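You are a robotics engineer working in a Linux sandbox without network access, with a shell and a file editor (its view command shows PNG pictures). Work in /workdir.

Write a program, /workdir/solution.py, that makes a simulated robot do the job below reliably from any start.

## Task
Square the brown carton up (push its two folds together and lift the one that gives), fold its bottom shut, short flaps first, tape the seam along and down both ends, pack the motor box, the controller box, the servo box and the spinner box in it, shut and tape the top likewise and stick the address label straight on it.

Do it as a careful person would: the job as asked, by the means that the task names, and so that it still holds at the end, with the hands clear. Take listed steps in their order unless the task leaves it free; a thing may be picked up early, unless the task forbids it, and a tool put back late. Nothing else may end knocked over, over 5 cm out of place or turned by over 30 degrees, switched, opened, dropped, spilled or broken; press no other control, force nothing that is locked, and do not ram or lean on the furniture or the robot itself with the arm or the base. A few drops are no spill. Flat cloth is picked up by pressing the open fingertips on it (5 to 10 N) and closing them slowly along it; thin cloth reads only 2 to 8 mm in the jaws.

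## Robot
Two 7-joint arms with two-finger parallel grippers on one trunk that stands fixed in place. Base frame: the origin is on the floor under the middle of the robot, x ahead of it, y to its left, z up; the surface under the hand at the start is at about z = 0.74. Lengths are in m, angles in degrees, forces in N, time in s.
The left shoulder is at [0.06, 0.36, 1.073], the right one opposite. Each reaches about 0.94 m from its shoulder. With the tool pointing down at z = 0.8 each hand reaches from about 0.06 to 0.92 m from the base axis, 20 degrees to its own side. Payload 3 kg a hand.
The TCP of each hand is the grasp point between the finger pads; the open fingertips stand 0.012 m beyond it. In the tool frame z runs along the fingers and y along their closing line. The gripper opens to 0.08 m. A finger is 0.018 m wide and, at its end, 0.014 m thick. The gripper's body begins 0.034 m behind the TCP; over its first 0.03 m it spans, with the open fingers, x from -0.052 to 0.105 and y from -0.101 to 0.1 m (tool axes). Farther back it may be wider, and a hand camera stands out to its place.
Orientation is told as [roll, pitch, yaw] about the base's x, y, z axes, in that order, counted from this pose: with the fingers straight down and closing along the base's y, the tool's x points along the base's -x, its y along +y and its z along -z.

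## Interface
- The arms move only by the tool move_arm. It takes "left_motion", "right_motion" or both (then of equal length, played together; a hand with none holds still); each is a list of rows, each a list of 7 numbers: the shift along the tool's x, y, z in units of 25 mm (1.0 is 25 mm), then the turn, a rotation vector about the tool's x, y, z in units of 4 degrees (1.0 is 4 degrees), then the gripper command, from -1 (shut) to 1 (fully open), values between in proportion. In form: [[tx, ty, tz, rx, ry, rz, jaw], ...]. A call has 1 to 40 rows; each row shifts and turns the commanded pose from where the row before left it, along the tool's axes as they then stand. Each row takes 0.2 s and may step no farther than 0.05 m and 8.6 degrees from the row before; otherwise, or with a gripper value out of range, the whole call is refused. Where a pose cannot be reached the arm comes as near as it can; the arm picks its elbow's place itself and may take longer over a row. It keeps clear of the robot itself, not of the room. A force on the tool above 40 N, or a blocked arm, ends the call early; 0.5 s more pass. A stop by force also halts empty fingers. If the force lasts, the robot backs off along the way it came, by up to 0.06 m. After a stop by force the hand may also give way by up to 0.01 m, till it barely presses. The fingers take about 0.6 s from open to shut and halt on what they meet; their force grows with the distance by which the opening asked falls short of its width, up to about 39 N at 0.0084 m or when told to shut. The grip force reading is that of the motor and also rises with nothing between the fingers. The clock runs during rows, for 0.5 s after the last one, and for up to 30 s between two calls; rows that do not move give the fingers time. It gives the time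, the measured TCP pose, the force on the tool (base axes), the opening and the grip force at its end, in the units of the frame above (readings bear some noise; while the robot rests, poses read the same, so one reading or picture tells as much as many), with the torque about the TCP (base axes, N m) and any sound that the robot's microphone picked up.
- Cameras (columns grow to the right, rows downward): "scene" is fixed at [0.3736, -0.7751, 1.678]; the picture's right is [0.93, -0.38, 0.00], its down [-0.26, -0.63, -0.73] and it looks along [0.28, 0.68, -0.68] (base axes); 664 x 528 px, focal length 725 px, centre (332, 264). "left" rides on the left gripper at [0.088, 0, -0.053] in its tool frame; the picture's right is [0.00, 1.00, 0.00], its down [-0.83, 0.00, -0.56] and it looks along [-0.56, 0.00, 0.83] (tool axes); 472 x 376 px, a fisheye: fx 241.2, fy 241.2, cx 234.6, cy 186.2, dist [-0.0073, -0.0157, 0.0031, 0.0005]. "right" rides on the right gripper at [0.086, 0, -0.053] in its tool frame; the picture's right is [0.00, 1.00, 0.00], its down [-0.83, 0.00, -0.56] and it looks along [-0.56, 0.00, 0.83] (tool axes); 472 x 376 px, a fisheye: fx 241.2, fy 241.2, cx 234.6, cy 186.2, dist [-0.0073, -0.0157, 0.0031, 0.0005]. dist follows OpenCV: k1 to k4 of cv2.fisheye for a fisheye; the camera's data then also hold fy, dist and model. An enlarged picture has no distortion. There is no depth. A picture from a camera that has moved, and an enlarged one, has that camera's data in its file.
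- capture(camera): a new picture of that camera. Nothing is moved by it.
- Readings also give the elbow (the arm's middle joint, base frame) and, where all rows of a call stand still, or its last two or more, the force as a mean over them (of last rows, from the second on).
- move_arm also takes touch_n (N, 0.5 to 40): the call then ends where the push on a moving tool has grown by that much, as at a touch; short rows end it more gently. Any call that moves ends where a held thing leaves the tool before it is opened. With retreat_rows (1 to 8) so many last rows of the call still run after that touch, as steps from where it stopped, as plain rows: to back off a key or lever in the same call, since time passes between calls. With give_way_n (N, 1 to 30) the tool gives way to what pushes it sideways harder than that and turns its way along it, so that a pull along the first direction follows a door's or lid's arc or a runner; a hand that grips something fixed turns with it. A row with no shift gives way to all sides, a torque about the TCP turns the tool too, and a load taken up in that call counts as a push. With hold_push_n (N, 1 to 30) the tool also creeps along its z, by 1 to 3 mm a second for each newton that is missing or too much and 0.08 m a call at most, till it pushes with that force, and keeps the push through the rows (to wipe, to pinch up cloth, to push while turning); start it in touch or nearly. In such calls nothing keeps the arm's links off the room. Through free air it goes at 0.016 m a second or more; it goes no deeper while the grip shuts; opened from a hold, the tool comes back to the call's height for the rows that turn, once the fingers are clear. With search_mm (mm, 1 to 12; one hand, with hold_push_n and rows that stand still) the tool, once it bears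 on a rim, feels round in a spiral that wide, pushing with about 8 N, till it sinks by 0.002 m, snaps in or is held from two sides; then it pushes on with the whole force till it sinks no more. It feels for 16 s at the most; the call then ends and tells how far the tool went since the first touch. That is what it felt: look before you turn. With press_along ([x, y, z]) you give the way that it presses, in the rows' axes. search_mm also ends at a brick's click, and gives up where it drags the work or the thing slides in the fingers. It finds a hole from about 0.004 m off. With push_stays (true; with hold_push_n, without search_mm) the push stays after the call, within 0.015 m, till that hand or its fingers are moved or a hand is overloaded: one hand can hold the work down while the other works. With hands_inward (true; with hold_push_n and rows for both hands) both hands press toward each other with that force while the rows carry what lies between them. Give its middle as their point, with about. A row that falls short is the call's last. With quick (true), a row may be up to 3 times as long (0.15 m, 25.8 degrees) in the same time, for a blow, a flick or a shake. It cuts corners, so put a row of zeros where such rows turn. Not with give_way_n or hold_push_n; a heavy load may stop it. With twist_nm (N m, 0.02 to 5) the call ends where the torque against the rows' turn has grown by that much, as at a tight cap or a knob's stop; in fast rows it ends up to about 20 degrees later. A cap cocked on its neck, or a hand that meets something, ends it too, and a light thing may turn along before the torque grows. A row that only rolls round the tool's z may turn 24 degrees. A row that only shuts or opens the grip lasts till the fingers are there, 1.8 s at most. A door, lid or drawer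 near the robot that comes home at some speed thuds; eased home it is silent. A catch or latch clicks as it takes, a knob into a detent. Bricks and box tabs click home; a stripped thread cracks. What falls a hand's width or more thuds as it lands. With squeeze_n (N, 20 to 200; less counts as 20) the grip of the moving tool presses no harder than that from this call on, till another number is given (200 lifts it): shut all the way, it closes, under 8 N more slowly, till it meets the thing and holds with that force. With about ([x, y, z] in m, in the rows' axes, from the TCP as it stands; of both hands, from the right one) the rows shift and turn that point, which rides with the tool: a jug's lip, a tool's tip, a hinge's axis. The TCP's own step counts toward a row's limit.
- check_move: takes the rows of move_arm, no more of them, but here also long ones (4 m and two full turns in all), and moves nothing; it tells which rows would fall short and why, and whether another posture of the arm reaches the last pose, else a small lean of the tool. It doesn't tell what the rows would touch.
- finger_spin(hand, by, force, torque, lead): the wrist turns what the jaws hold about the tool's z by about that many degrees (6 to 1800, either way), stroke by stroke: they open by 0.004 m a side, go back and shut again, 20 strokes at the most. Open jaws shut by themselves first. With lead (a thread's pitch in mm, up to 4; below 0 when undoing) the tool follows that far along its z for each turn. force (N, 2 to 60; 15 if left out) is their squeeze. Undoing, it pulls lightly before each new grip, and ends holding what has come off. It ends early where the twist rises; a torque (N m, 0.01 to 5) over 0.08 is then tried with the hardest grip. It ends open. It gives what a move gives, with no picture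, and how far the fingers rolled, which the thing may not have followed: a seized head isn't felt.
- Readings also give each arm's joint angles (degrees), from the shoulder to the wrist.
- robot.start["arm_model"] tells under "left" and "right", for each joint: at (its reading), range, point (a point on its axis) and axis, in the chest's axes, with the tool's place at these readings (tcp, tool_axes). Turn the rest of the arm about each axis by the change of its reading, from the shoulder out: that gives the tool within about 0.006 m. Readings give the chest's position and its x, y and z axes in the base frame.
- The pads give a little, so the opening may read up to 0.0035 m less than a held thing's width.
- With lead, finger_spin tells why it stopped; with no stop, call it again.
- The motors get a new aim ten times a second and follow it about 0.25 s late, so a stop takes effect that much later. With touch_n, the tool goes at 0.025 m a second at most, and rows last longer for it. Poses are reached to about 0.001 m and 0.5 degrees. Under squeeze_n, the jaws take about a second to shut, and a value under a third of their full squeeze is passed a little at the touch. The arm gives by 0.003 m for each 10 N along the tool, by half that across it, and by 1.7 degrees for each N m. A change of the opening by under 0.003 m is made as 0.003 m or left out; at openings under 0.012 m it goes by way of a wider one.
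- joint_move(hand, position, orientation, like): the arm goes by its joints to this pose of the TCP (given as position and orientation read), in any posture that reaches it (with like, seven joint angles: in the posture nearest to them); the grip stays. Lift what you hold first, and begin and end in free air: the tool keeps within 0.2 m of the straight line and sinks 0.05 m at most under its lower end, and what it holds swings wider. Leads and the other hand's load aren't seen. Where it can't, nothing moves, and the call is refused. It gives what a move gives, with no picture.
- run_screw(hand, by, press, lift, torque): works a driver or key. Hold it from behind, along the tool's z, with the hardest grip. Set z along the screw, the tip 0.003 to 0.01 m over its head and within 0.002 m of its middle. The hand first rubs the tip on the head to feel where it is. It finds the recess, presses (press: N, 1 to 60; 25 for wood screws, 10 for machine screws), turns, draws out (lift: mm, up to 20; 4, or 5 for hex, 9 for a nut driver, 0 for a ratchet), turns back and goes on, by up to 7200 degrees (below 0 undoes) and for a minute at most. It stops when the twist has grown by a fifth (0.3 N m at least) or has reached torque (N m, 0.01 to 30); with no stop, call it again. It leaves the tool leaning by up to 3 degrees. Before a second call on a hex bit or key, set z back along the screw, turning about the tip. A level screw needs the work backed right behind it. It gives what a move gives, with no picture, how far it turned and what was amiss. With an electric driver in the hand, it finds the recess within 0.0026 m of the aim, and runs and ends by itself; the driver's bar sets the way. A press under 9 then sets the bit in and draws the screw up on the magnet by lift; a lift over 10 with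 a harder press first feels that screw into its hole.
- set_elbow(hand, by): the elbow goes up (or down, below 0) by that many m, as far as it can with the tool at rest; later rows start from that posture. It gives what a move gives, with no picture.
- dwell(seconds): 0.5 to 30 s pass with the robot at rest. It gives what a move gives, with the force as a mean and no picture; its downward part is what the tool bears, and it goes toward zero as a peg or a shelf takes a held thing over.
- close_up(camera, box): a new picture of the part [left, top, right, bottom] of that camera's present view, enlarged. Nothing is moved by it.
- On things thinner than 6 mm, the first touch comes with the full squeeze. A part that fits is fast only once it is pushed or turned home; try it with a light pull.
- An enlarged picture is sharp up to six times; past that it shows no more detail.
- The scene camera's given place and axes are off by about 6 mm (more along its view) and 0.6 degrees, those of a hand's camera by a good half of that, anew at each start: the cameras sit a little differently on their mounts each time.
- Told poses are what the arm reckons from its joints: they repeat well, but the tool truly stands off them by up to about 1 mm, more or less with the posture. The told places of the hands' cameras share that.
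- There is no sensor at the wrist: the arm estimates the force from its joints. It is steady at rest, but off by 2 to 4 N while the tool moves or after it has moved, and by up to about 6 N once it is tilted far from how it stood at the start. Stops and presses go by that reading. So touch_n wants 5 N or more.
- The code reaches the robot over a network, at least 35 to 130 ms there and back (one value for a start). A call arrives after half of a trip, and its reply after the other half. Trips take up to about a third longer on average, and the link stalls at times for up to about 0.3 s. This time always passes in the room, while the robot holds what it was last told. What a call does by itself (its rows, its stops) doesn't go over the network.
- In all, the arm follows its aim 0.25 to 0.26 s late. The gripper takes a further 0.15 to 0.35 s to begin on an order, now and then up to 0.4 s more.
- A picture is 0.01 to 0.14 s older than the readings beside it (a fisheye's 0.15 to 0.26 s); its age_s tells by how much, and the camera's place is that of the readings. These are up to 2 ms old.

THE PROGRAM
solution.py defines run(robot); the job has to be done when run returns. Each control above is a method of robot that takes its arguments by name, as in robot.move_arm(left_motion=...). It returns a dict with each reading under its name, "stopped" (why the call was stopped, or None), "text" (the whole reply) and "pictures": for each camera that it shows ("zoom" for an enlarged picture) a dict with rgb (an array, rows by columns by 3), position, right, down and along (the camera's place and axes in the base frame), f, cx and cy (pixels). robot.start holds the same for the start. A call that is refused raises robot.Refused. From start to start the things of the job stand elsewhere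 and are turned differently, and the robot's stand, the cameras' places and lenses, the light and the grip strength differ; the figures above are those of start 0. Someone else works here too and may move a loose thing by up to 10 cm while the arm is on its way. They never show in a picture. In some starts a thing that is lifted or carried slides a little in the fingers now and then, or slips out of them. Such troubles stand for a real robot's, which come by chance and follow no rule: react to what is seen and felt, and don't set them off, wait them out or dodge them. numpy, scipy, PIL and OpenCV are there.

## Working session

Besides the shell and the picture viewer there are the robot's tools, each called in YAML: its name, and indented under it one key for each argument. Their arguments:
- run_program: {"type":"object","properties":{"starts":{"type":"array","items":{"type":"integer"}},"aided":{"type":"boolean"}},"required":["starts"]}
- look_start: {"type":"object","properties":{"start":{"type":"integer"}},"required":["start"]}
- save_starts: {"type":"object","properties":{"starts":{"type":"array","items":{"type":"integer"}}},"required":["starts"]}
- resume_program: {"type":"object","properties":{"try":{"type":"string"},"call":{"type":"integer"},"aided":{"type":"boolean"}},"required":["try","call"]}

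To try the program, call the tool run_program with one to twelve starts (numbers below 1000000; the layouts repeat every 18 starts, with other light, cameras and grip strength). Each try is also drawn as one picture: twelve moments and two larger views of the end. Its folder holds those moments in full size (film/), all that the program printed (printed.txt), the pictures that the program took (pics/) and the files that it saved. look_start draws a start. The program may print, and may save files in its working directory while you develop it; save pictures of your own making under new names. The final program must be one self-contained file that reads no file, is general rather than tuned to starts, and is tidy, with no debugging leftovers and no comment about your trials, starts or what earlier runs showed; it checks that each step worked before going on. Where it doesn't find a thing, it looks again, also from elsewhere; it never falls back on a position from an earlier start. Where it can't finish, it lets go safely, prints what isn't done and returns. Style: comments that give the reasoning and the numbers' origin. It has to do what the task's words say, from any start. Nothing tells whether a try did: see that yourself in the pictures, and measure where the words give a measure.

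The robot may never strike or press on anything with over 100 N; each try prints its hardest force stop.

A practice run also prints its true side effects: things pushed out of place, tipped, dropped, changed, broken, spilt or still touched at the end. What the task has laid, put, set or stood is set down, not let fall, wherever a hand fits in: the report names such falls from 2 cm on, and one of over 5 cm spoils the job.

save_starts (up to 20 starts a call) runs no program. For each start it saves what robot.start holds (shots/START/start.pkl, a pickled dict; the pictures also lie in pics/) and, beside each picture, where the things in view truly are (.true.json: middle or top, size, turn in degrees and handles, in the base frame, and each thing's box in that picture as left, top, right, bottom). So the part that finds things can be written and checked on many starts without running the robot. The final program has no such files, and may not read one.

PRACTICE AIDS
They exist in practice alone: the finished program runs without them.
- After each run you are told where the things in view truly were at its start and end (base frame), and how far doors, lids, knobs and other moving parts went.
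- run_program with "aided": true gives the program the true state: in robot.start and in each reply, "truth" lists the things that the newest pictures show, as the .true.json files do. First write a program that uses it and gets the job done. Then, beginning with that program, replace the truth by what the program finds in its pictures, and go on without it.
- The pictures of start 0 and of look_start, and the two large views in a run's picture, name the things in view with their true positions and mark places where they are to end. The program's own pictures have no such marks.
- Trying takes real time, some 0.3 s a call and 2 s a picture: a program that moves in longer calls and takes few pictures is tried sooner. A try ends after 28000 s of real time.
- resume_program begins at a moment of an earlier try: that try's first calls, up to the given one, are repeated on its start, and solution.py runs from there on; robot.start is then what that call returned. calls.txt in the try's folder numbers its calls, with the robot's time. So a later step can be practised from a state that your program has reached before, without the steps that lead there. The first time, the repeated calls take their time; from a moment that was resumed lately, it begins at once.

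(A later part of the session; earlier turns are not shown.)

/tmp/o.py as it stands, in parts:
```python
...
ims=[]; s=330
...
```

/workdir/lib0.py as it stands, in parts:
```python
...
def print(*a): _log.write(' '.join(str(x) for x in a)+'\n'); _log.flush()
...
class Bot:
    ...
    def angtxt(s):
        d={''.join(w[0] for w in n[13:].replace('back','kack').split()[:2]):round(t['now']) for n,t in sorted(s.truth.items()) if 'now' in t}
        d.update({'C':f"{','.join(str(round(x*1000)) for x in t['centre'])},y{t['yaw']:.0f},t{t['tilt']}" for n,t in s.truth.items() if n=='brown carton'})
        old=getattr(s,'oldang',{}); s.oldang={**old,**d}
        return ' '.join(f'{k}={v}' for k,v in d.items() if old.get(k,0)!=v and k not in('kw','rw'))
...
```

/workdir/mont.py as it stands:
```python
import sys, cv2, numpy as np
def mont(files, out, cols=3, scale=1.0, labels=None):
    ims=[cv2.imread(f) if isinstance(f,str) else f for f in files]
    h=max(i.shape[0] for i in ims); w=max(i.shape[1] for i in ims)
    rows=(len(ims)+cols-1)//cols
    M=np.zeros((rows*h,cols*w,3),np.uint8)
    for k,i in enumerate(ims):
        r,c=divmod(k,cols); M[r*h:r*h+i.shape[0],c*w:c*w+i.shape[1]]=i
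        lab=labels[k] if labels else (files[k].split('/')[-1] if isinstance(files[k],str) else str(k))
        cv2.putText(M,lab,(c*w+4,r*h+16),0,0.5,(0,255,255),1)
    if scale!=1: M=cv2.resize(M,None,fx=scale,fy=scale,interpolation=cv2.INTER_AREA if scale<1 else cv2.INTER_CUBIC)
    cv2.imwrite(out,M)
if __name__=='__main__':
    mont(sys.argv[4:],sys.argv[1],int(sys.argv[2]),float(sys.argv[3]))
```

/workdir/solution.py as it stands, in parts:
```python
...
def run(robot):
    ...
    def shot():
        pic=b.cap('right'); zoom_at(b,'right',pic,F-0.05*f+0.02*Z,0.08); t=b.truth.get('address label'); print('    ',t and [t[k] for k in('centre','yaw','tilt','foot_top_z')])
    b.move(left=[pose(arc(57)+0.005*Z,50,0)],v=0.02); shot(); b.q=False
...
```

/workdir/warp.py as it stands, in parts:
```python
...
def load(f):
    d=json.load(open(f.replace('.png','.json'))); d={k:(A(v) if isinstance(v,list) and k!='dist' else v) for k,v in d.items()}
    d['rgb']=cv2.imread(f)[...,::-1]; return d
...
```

View /workdir/v/a.png

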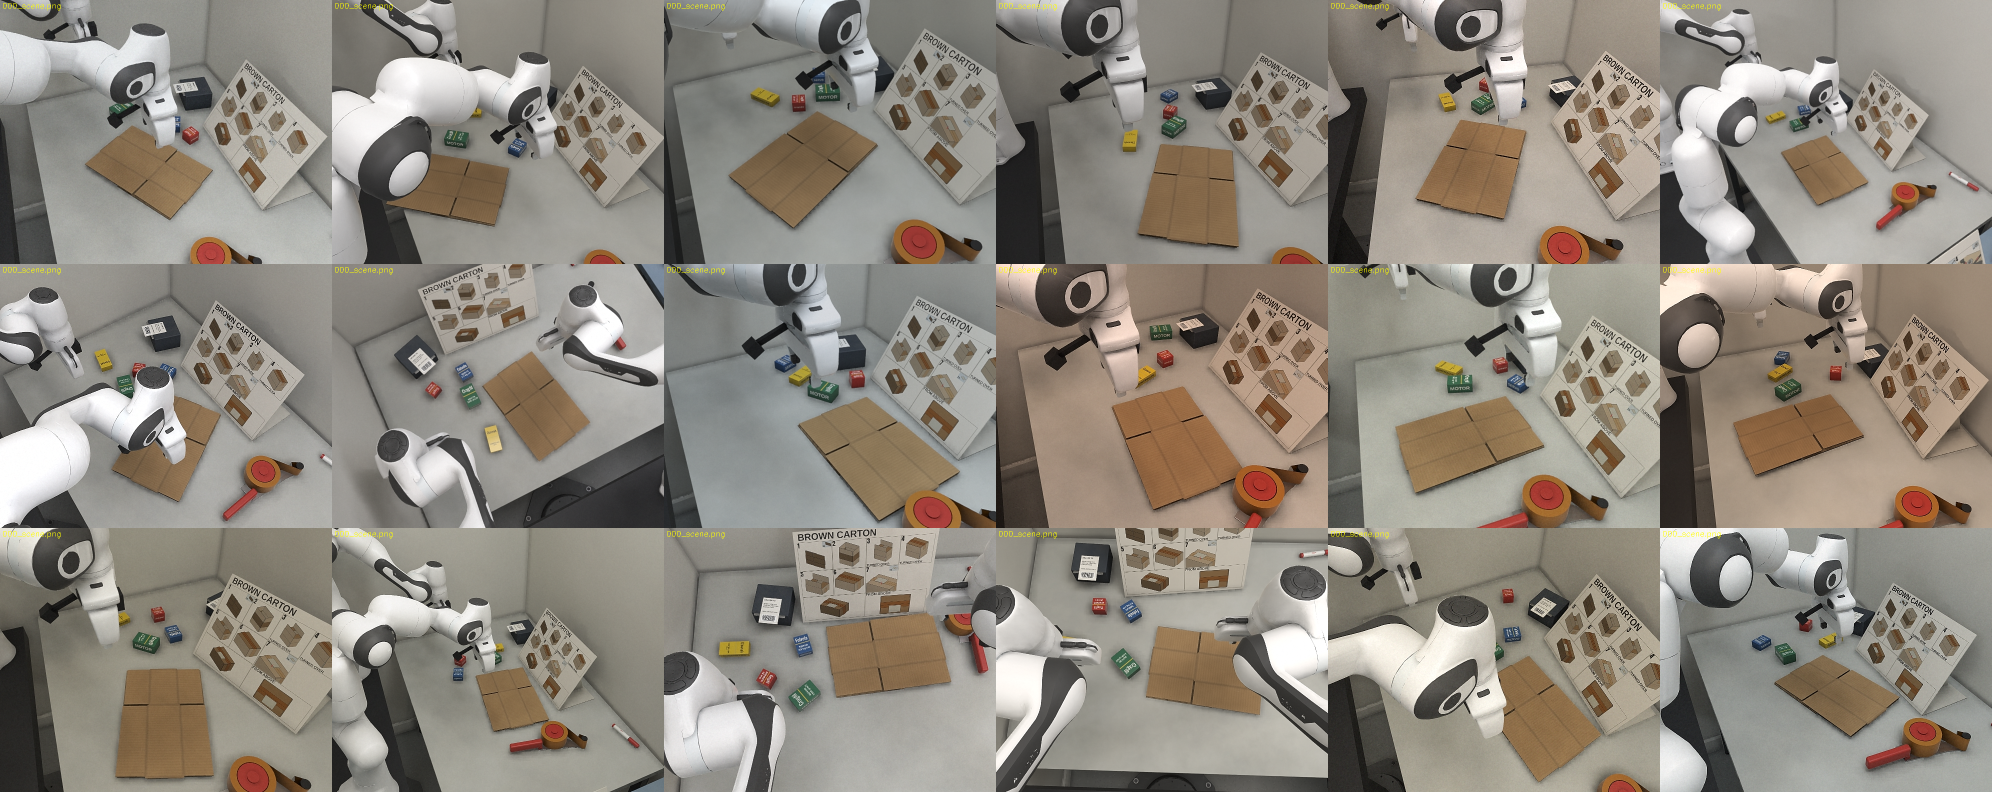

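```bash
cd /workdir; cat > lay.py <<'E'
import json,glob,numpy as np,cv2
def layout(i):
    d={}
    for f in glob.glob(f'shots/{i}/pics/*.true.json'):
        for t in json.load(open(f))['things']: d[t['name']]=t
    return d
if __name__=='__main__':
    S=330; ims=[]
    for i in range(18):
        d=layout(i); im=np.full((S,int(S*1.25),3),255,np.uint8)
        px=lambda P:np.c_[(0.6-np.atleast_2d(P)[:,1])*S,(1.15-np.atleast_2d(P)[:,0])*S].round().astype(np.int32)
        def rect(c,yaw,a,b,col,w=1):
            u=np.array([np.cos(np.radians(yaw)),np.sin(np.radians(yaw))]); v=np.array([-u[1],u[0]])
            cv2.polylines(im,[px(np.array([np.array(c[:2])+s*u+t*v for s,t in((a[0],b[0]),(a[1],b[0]),(a[1],b[1]),(a[0],b[1]))]))],True,col,w)
        rect((0.59,-0.05),0,(-.114,.114),(-.079,.079),(200,200,200)); rect((0.44,-0.075),-90,(-.11,.26),(-.123,.123),(220,220,220))
        for n,t in d.items():
            if n=='brown carton': rect(t['centre'],t['yaw'],(-.11,.26),(-.123,.123),(30,90,150),2); rect(t['centre'],t['yaw'],(.04,.04),(0,.123),(30,90,150))
            elif n=='red tape gun':
                rect(t['centre'],t['yaw'],(-.151,-.024),(-.027,-.005),(0,0,255)); rect(t['centre'],t['yaw'],(.129,.153),(-.063,-.039),(0,0,0))
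                u=np.array([np.cos(np.radians(t['yaw'])),np.sin(np.radians(t['yaw']))]); cv2.circle(im,tuple(px(np.array(t['centre'][:2])+.035*u+.007*np.array([-u[1],u[0]]))[0]),int(.054*S),(0,140,255),1)
            elif 'carton' not in n and 'size' in t and 'centre' in t:
                col={'mot':(0,150,0),'con':(0,200,220),'ser':(255,0,0),'spi':(0,0,255)}.get(n[:3],(90,90,90)); s=t['size']; rect(t['centre'],t['yaw'],(-s[0]/2,s[0]/2),(-s[1]/2,s[1]/2),col)
        cv2.putText(im,str(i),(5,20),0,0.6,(0,0,0)); cv2.rectangle(im,(0,0),im.shape[1::-1],(0,0,0)); ims.append(im)
        print(i,*[f"{n.split()[-1]}({d[n]['centre'][0]:.2f},{d[n]['centre'][1]:.2f},{d[n]['yaw']:.0f})" for n in('brown carton','red tape gun','address label','leaflet') if n in d],[n for n in d if 'carton' not in n and 'box' not in n and n not in('red tape gun','address label','leaflet','label feeder')])
    cv2.imwrite('v/a.png',np.vstack([np.hstack(ims[k:k+5]+[ims[0]*0]*(5-len(ims[k:k+5]))) for k in range(0,18,5)]))
E
python3 lay.py
```

```text
0 carton(0.66,-0.05,121) gun(0.62,-0.39,-1) label(0.89,0.30,-100) []
1 carton(0.45,0.01,142) gun(0.62,-0.44,-12) label(0.87,0.29,-59) leaflet(0.92,-0.05,-92) []
2 label(0.86,0.29,-97) []
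3 label(0.84,0.39,-94) []
4 label(0.94,0.22,-80) []
5 carton(0.60,-0.01,-94) label(0.86,0.24,-90) []
6 label(0.87,0.34,-109) []
7 gun(0.75,-0.40,3) label(0.88,0.32,-71) leaflet(0.98,0.01,-92) []
8 carton(0.65,0.02,-85) gun(0.60,-0.31,-2) label(0.78,0.38,-103) []
9 carton(0.63,0.02,-92) label(0.91,0.37,-89) []
10 gun(0.63,-0.30,-2) label(0.86,0.28,-88) leaflet(0.94,-0.13,-90) []
11 label(0.86,0.28,-86) leaflet(0.94,-0.01,-92) []
12 carton(0.56,-0.03,-111) label(0.90,0.25,-74) []
13 carton(0.71,-0.03,-98) label(0.92,0.30,-96) []
14 carton(0.67,0.08,-86) gun(0.74,-0.27,0) label(0.82,0.37,-100) leaflet(0.91,0.06,-89) []
15 carton(0.56,-0.01,-97) gun(0.64,-0.41,35) label(0.87,0.31,-92) []
16 carton(0.70,-0.03,-81) label(0.93,0.24,-65) []
17 carton(0.59,0.05,-72) label(0.87,0.30,-60) []
```

View /workdir/v/a.png

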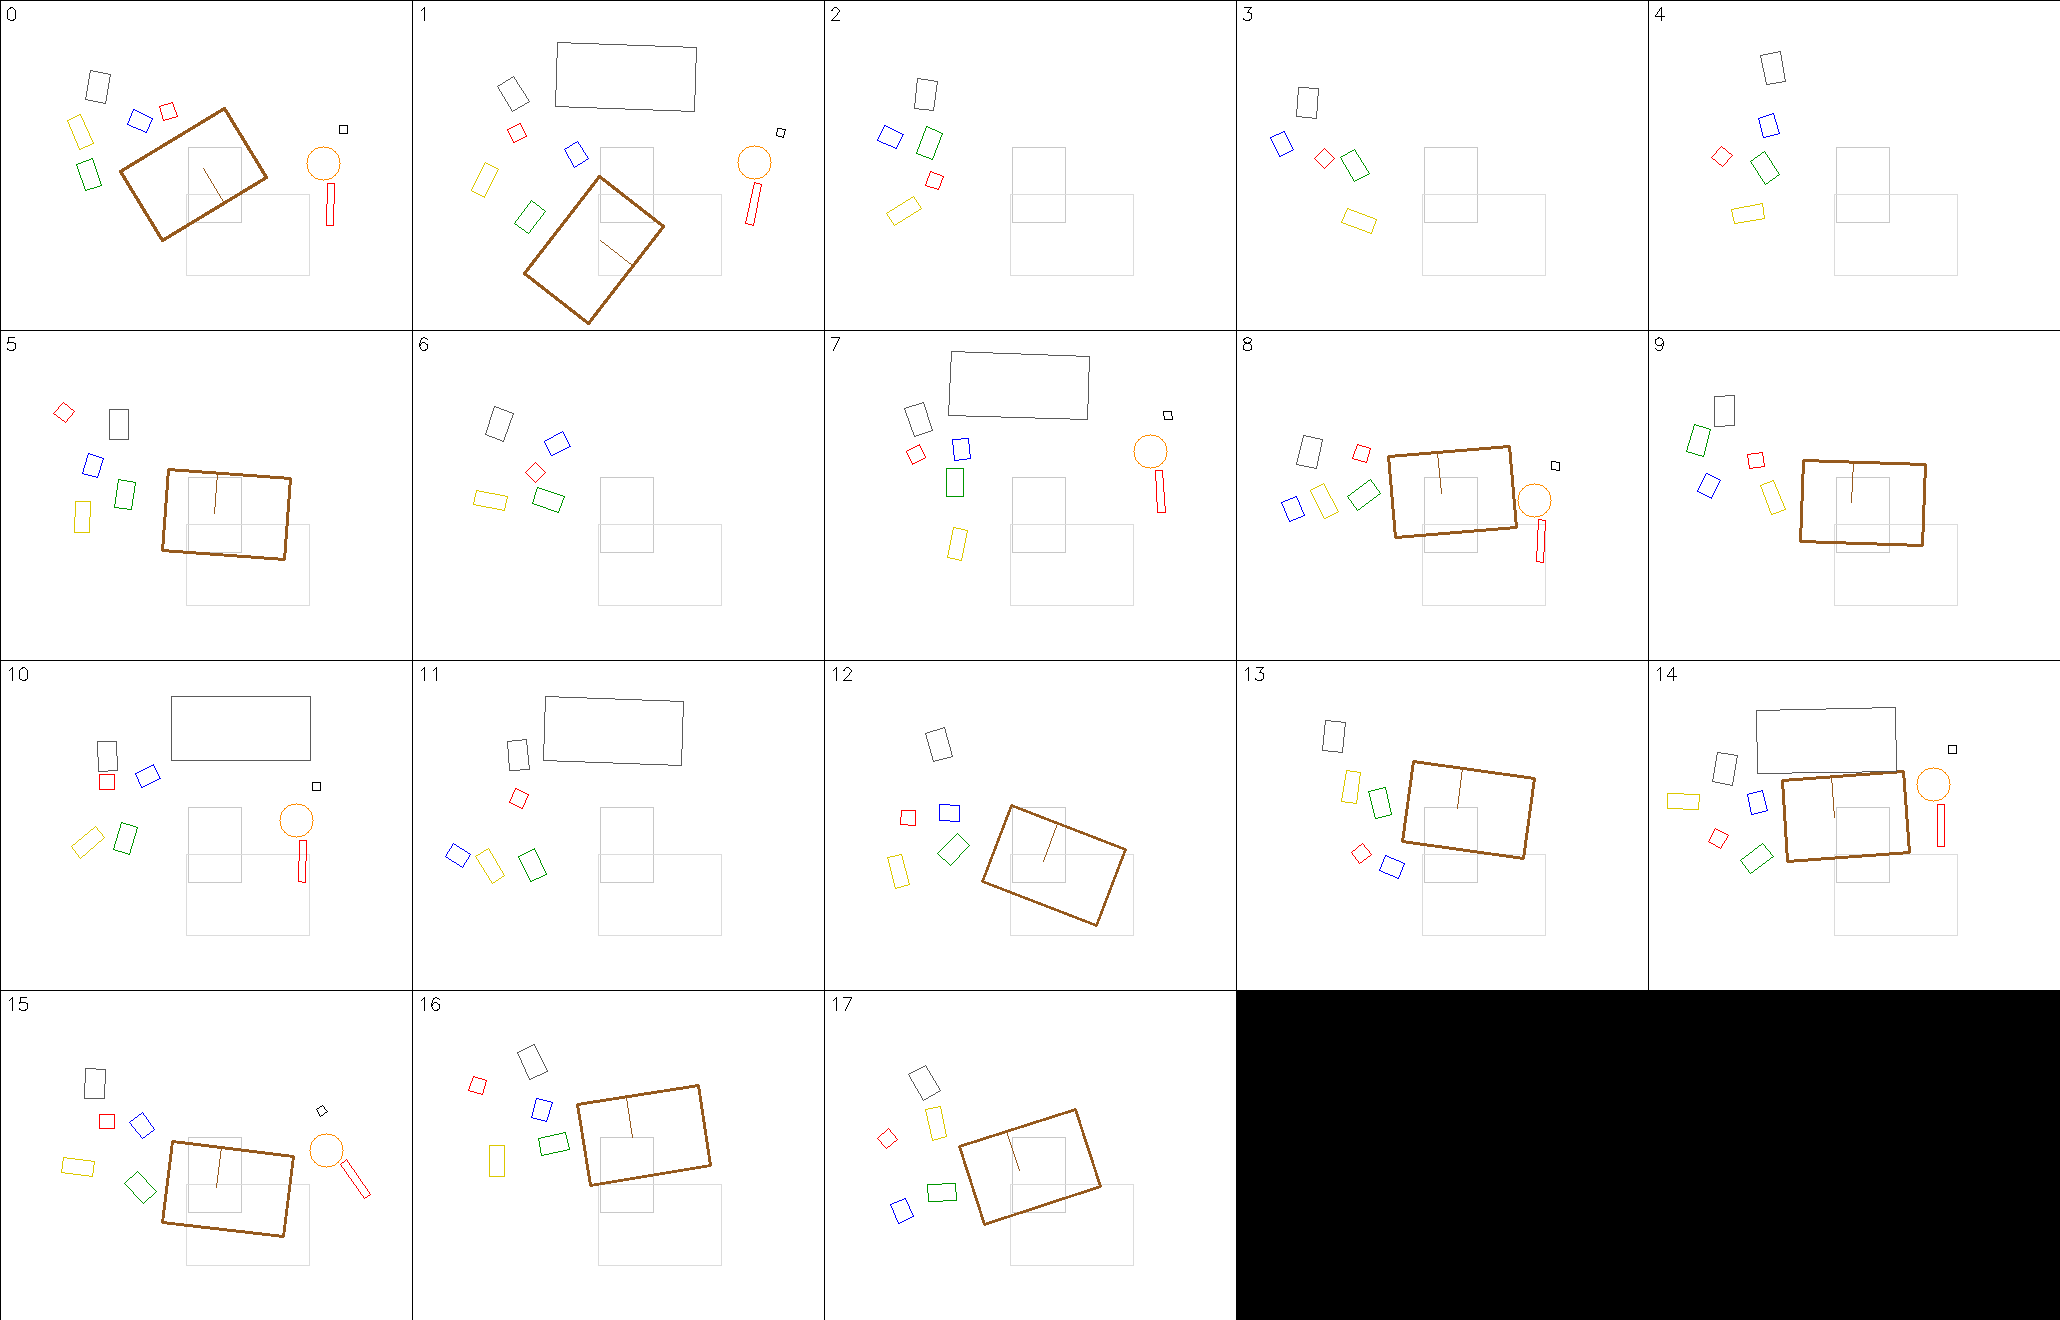

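```bash
cd /workdir; ls; ls runs | tail -60
```

```text
kin.py
last.sh
lay.py
lib0.py
mk.sh
mont.py
pics
runs
shots
solution.py
start0
v
warp.py
002_start1
003_start14
004_start14
005_start9
006_start15
007_start15
008_start15
009_start15
010_start15
011_start15
012_start15
013_start15
014_start15
015_start15
016_start15
017_start15
018_start15
019_start15
020_start15
021_start15
022_start15
023_start15
024_start15
025_start15
026_start15
027_start15
028_start15
029_start15
030_start15
031_start15
032_start15
033_start15
034_start15
035_start15
036_start15
037_start15
038_start15
039_start15
040_start15
041_start15
042_start15
043_start15
044_start15
045_start15
046_start15
047_start15
048_start15
049_start15
050_start15
```

```bash
cd /workdir; cat lib0.py; cat mk.sh last.sh
```

```text
import numpy as np, json, cv2
from scipy.spatial.transform import Rotation as Rot
np.set_printoptions(precision=4,suppress=True,linewidth=200)
_log=open('log.txt','w')
def print(*a): _log.write(' '.join(str(x) for x in a)+'\n'); _log.flush()
R0=np.diag([-1.,1,-1])
def A(*a): return np.array(a[0] if len(a)==1 else a,float)
def unit(v): v=A(v); return v/np.linalg.norm(v)
def rot(axis,deg): return Rot.from_rotvec(unit(axis)*np.radians(deg)).as_matrix()
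X,Y,Z=np.eye(3)
def ori(*rpy): return Rot.from_euler('xyz',A(*rpy),degrees=True).as_matrix()@R0
def rpy(R): return Rot.from_matrix(R@R0).as_euler('xyz',degrees=True)
def frame(z,x):
    z=unit(z); x=unit(A(x)-z*(z@A(x))); return np.column_stack([x,np.cross(z,x),z])
def ang(Ra,Rb): return np.degrees(Rot.from_matrix(Ra.T@Rb).magnitude())
def slerp(Ra,Rb,t): return Ra@Rot.from_rotvec(Rot.from_matrix(Ra.T@Rb).as_rotvec()*t).as_matrix()
class Bot:
    def __init__(s,robot):
        s.r=robot; s.s=robot.start; s.n=0
        s.jaw={h:float(np.clip(s.s[h+'_gripper_width'],0,0.08)) for h in('left','right')}
        for h in s.jaw:
            if s.s[h+'_grasp_force']>8: s.jaw[h]=0.
        s.cmd={h:s.pose(h) for h in s.jaw}
        s.truth={t['name']:t for t in s.s.get('truth',[])}
        s.verbose=True; s.q=False; s.known=dict(s.truth)
    def pose(s,h): return A(s.s[h+'_position']),ori(s.s[h+'_orientation'])
    def force(s,h): return A(s.s[h+'_wrist_force'])
    def take(s,r):
        s.n+=1
        if 'left_position' in r: s.s=r
        if 'truth' in r: s.truth={t['name']:t for t in r['truth']}; s.known.update(s.truth)
        return r
    def dense(s,h,way,v,w):
        p,R=s.cmd[h]; j=s.jaw[h]; out=[]
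        for q in way:
            p1=p if q[0] is None else A(q[0]); R1=R if len(q)<2 or q[1] is None else q[1]; j1=j if len(q)<3 or q[2] is None else q[2]
            out.append((p1,R1,j1,int(max(1,np.ceil(np.linalg.norm(p1-p)/v-1e-6),np.ceil(ang(R,R1)/w-1e-6)))))
            p,R,j=p1,R1,j1
        return out
    def move(s,left=None,right=None,v=0.04,w=8,tag='',**kw):
        ways={h:s.dense(h,x,v,w) for h,x in(('left',left),('right',right)) if x}
        m=max(len(x) for x in ways.values())
        for x in ways.values():
            while len(x)<m: x.append(x[-1][:3]+(1,))
        ns=[max(x[i][3] for x in ways.values()) for i in range(m)]
        seq={}
        for h,x in ways.items():
            p,R=s.cmd[h]; seq[h]=[]
            for (p1,R1,j,_),n in zip(x,ns):
                seq[h]+=[(p+(p1-p)*k/n,slerp(R,R1,k/n),j) for k in range(1,n+1)]
                p,R=p1,R1
        for a in range(0,sum(ns),40):
            args={}
            for h,x in seq.items():
                p,R=s.cmd[h]; rows=[]
                for p1,R1,j in x[a:a+40]:
                    rows.append([float(c) for c in(*(R.T@(p1-p)/0.025),*(Rot.from_matrix(R.T@R1).as_rotvec(degrees=True)/4),np.clip(j/0.04-1,-1,1))])
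                    p,R=p1,R1
                args[h+'_motion']=rows; s.cmd[h]=(p,R); s.jaw[h]=j
            r=s.take(s.r.move_arm(**args,**kw))
            if s.verbose: s.show(tag,list(seq))
            if r['stopped'] or 'out of reach' in r['text'] or 'hold_push_n' in kw or 'give_way_n' in kw:
                for h in seq: s.cmd[h]=s.pose(h)
            if r['stopped'] and 'passed its limit' in r['stopped']: raise SystemExit
            if r['stopped'] or 'out of reach' in r['text']: break
        return r
    def go(s,h,p=None,R=None,jaw=None,**kw): return s.move(**{h:[(p,R,jaw)]},**kw)
    def show(s,tag,hs=('left','right')):
        r=s.s; t=f"[{s.n}]{tag}"
        for h in hs:
            p,R=s.pose(h)
            f=lambda v,d=0:','.join(f'{x:.{d}f}' for x in v)
            t+=f" {h[0].upper()} {f(p*1000)} e{f((p-s.cmd[h][0])*1000)} F{f(s.force(h))} w{r[h+'_gripper_width']*1000:.0f}"+(f" q{f(r[h+'_joint angles'])} E{f(A(r[h+'_elbow'])*100)}" if s.q else '')
        extra=[l for l in r['text'].split('\n') if not l.startswith(('time_s','left_','right_','chest','left joints allow','right joints allow','hardest press','stops so far'))]
        print(t,('STOP '+r['stopped'][11:75]) if r['stopped'] else '',*[e[:160] for e in extra if not e.startswith('stopped in')],'|',s.angtxt())
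    def cap(s,c='scene'): return s.take(s.r.capture(camera=c))['pictures'][c]
    def zoom(s,c,box): return s.take(s.r.close_up(camera=c,box=[int(x) for x in box]))['pictures']['zoom']
    def dwell(s,t): r=s.take(s.r.dwell(seconds=t)); s.show('dwell'); return r
    def angles(s): print('    ',s.angtxt())
    def angtxt(s):
        d={''.join(w[0] for w in n[13:].replace('back','kack').split()[:2]):round(t['now']) for n,t in sorted(s.truth.items()) if 'now' in t}
        d.update({'C':f"{','.join(str(round(x*1000)) for x in t['centre'])},y{t['yaw']:.0f},t{t['tilt']}" for n,t in s.truth.items() if n=='brown carton'})
        old=getattr(s,'oldang',{}); s.oldang={**old,**d}
        return ' '.join(f'{k}={v}' for k,v in d.items() if old.get(k,0)!=v and k not in('kw','rw'))
def campose(c,look,x):
    "tool pose that puts the hand camera at c looking along look, picture-up toward x"
    Rc=frame(look,x)@frame([-0.56,0,0.83],[0.83,0,0.56]).T
    return A(c)-Rc@A(0.087,0,-0.053),Rc

def show_truth(b,*names):
    for n,t in b.truth.items():
        if any(k in n for k in names): print('      ',{k:v for k,v in t.items() if k not in('box','moves','shut_open')})
def proj(pic,P):
    d=np.atleast_2d(P)-pic['position']; x,y,z=d@pic['right'],d@pic['down'],d@pic['along']
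    if pic.get('model')=='fisheye':
        r=np.hypot(x,y)+1e-12; t=np.arctan2(r,z); k=pic['dist']; td=t*(1+k[0]*t**2+k[1]*t**4+k[2]*t**6+k[3]*t**8)
        return np.c_[pic['cx']+pic['f']*td*x/r,pic['cy']+pic['fy']*td*y/r]
    return np.c_[pic['cx']+pic['f']*x/z,pic['cy']+pic['f']*y/z]
def zoom_at(b,c,pic,P,rad):
    u,v=proj(pic,P)[0]; r=rad*pic['f']/np.linalg.norm(A(P)-pic['position']); H,W=pic['rgb'].shape[:2]
    return b.zoom(c,[max(0,u-r),max(0,v-r),min(W,u+r),min(H,v+r)])
def gunpose(c,s,psi,n=Z):
    h=np.cos(np.radians(psi))*s+np.sin(np.radians(psi))*n; t=np.cross(s,n); v=np.cross(t,h)
    return c+0.185*h+0.035*v-0.002*t,np.column_stack([h,v,t])
def joints(b,h): print('      q',b.s[h+'_joint angles'],b.s[h+'_elbow'])
def cstate(b):
    c=b.known['brown carton']; ex=rot(Z,c['yaw'])@X; C=A(c['centre']); C[2]=0.74; return C,ex,c['yaw']
def drag(b,h,mid,yaw):
    C,ex,y0=cstate(b); M=C+0.075*ex; d=(yaw-y0+180)%360-180
    R=ori(0,0,(y0+90+90+d/2)%180-90-d/2)
    b.go(h,M+0.1*Z,R,0.08); b.go(h,M+0.03*Z); b.go(h,M+0.0205*Z,v=0.005)
    b.go(h,A(*mid,0.7605),rot(Z,d)@R,v=0.015,w=3); b.go(h,A(*mid,0.86))
def jm(b,h,p,R,like):
    r=b.take(b.r.joint_move(hand=h,position=[float(x) for x in p],orientation=[float(x) for x in rpy(R)],like=like)); b.cmd[h]=b.pose(h)
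    if b.verbose: b.show('jm',[h])
SIDE={'left':1,'right':-1}
def sidehand(h,G,half,phi,kap,jaw=0.045):
    side=SIDE[h]; Rc=rot(Y,phi); k=np.radians(kap)
    z=-side*np.cos(k)*Y-np.sin(k)*(Rc@Z); R=frame(z,Rc@Z)
    return G+side*(half+0.009*abs(np.sin(k)))*Y-0.012*z,R,jaw
LIM=A([[-164,164],[-99,99],[-164,164],[6,174],[-164,164],[-33,179],[-209,119]])
LINK=A([[0,0,0],[0,0,.316],[.0825,0,0],[-.0825,0,.384],[0,0,0],[-.088,0,.107],[0,0,.1]])
def fk(h,q):
    p=A(0.06,0.36*SIDE[h],1.073); R=np.eye(3); P=[]; Ax=[]
    for i in range(7):
        c,s=np.cos(np.radians(q[i])),np.sin(np.radians(q[i]))
        P.append(p); Ax.append(R[:,1] if i%2 else -SIDE[h]*R[:,2])
        if i%2: R=R@A([[c,0,s],[0,1,0],[-s,0,c]])
        else: s*=-SIDE[h]; R=R@A([[c,-s,0],[s,c,0],[0,0,1]])
        p=p+R@LINK[i]
    return p,R,A(P),A(Ax)
def ik(h,p,R,q,ey=None,it=70):
    q=A(q)
    for k in range(it):
        pp,RR,P,Ax=fk(h,q)
        e=np.r_[p-pp,0.3*Rot.from_matrix(R@RR.T).as_rotvec()]
        J=np.r_[np.cross(Ax,pp-P).T,0.3*Ax.T]
        Ji=J.T@np.linalg.inv(J@J.T+1e-4*np.eye(6)); d=np.degrees(Ji@e)
        if k<it-8:
            Je=np.cross(Ax,P[3]-P).T; Je[:,3:]=0
            u=(q-LIM.mean(1))/(np.ptp(LIM,axis=1)/2)
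            g=Je[2]*100 if ey is None else Je[1]*(ey-P[3][1])*500
            d+=(np.eye(7)-Ji@J)@(g-20*u**15-0.1*q*A(0,0,1,0,0,0,0))
        q=np.clip(q+d/max(1,abs(d).max()/20),*LIM.T)
    return q,np.linalg.norm(e),np.minimum(q-LIM[:,0],LIM[:,1]-q).min()
def posture(h,p,R,ey=None):
    a=-SIDE[h]*np.degrees(np.arctan2(p[1]-0.36*SIDE[h],p[0]-0.06)); out=[]
    for q5,q7 in((0,0),(0,-130),(80,-130),(80,20),(-80,-100),(-80,50)):
        q,e,m=ik(h,p,R,[a,10,0,125,q5,60,q7],ey)
        if e<1e-3: out.append((min(m,25)-0.2*abs(q[2]),q))
        if out and out[-1][0]>20: break
    return max(out,key=lambda o:o[0])[1] if out else None
def fly(b,h,p,R,jaw=None,ey=None):
    q=posture(h,A(p),R,ey); jm(b,h,p,R,[float(x) for x in q])
    if jaw is not None and abs(jaw-b.jaw[h])>0.002: b.go(h,jaw=jaw)
#!/bin/bash
cat /workdir/lib0.py - > /workdir/solution.py
#!/bin/bash
# last.sh [cols scale [glob]] : print log of the newest run, montage of its pictures
cd /workdir; d=$(ls -d runs/* | tail -1); echo $d; cat $d/log.txt 2>/dev/null | cut -c1-260; tail -5 $d/printed.txt | cut -c1-300
if [ -n "$1" ]; then python3 mont.py v/a.png $1 $2 $(ls $d/pics/*${3}*.png | grep -v 000_); fi
```

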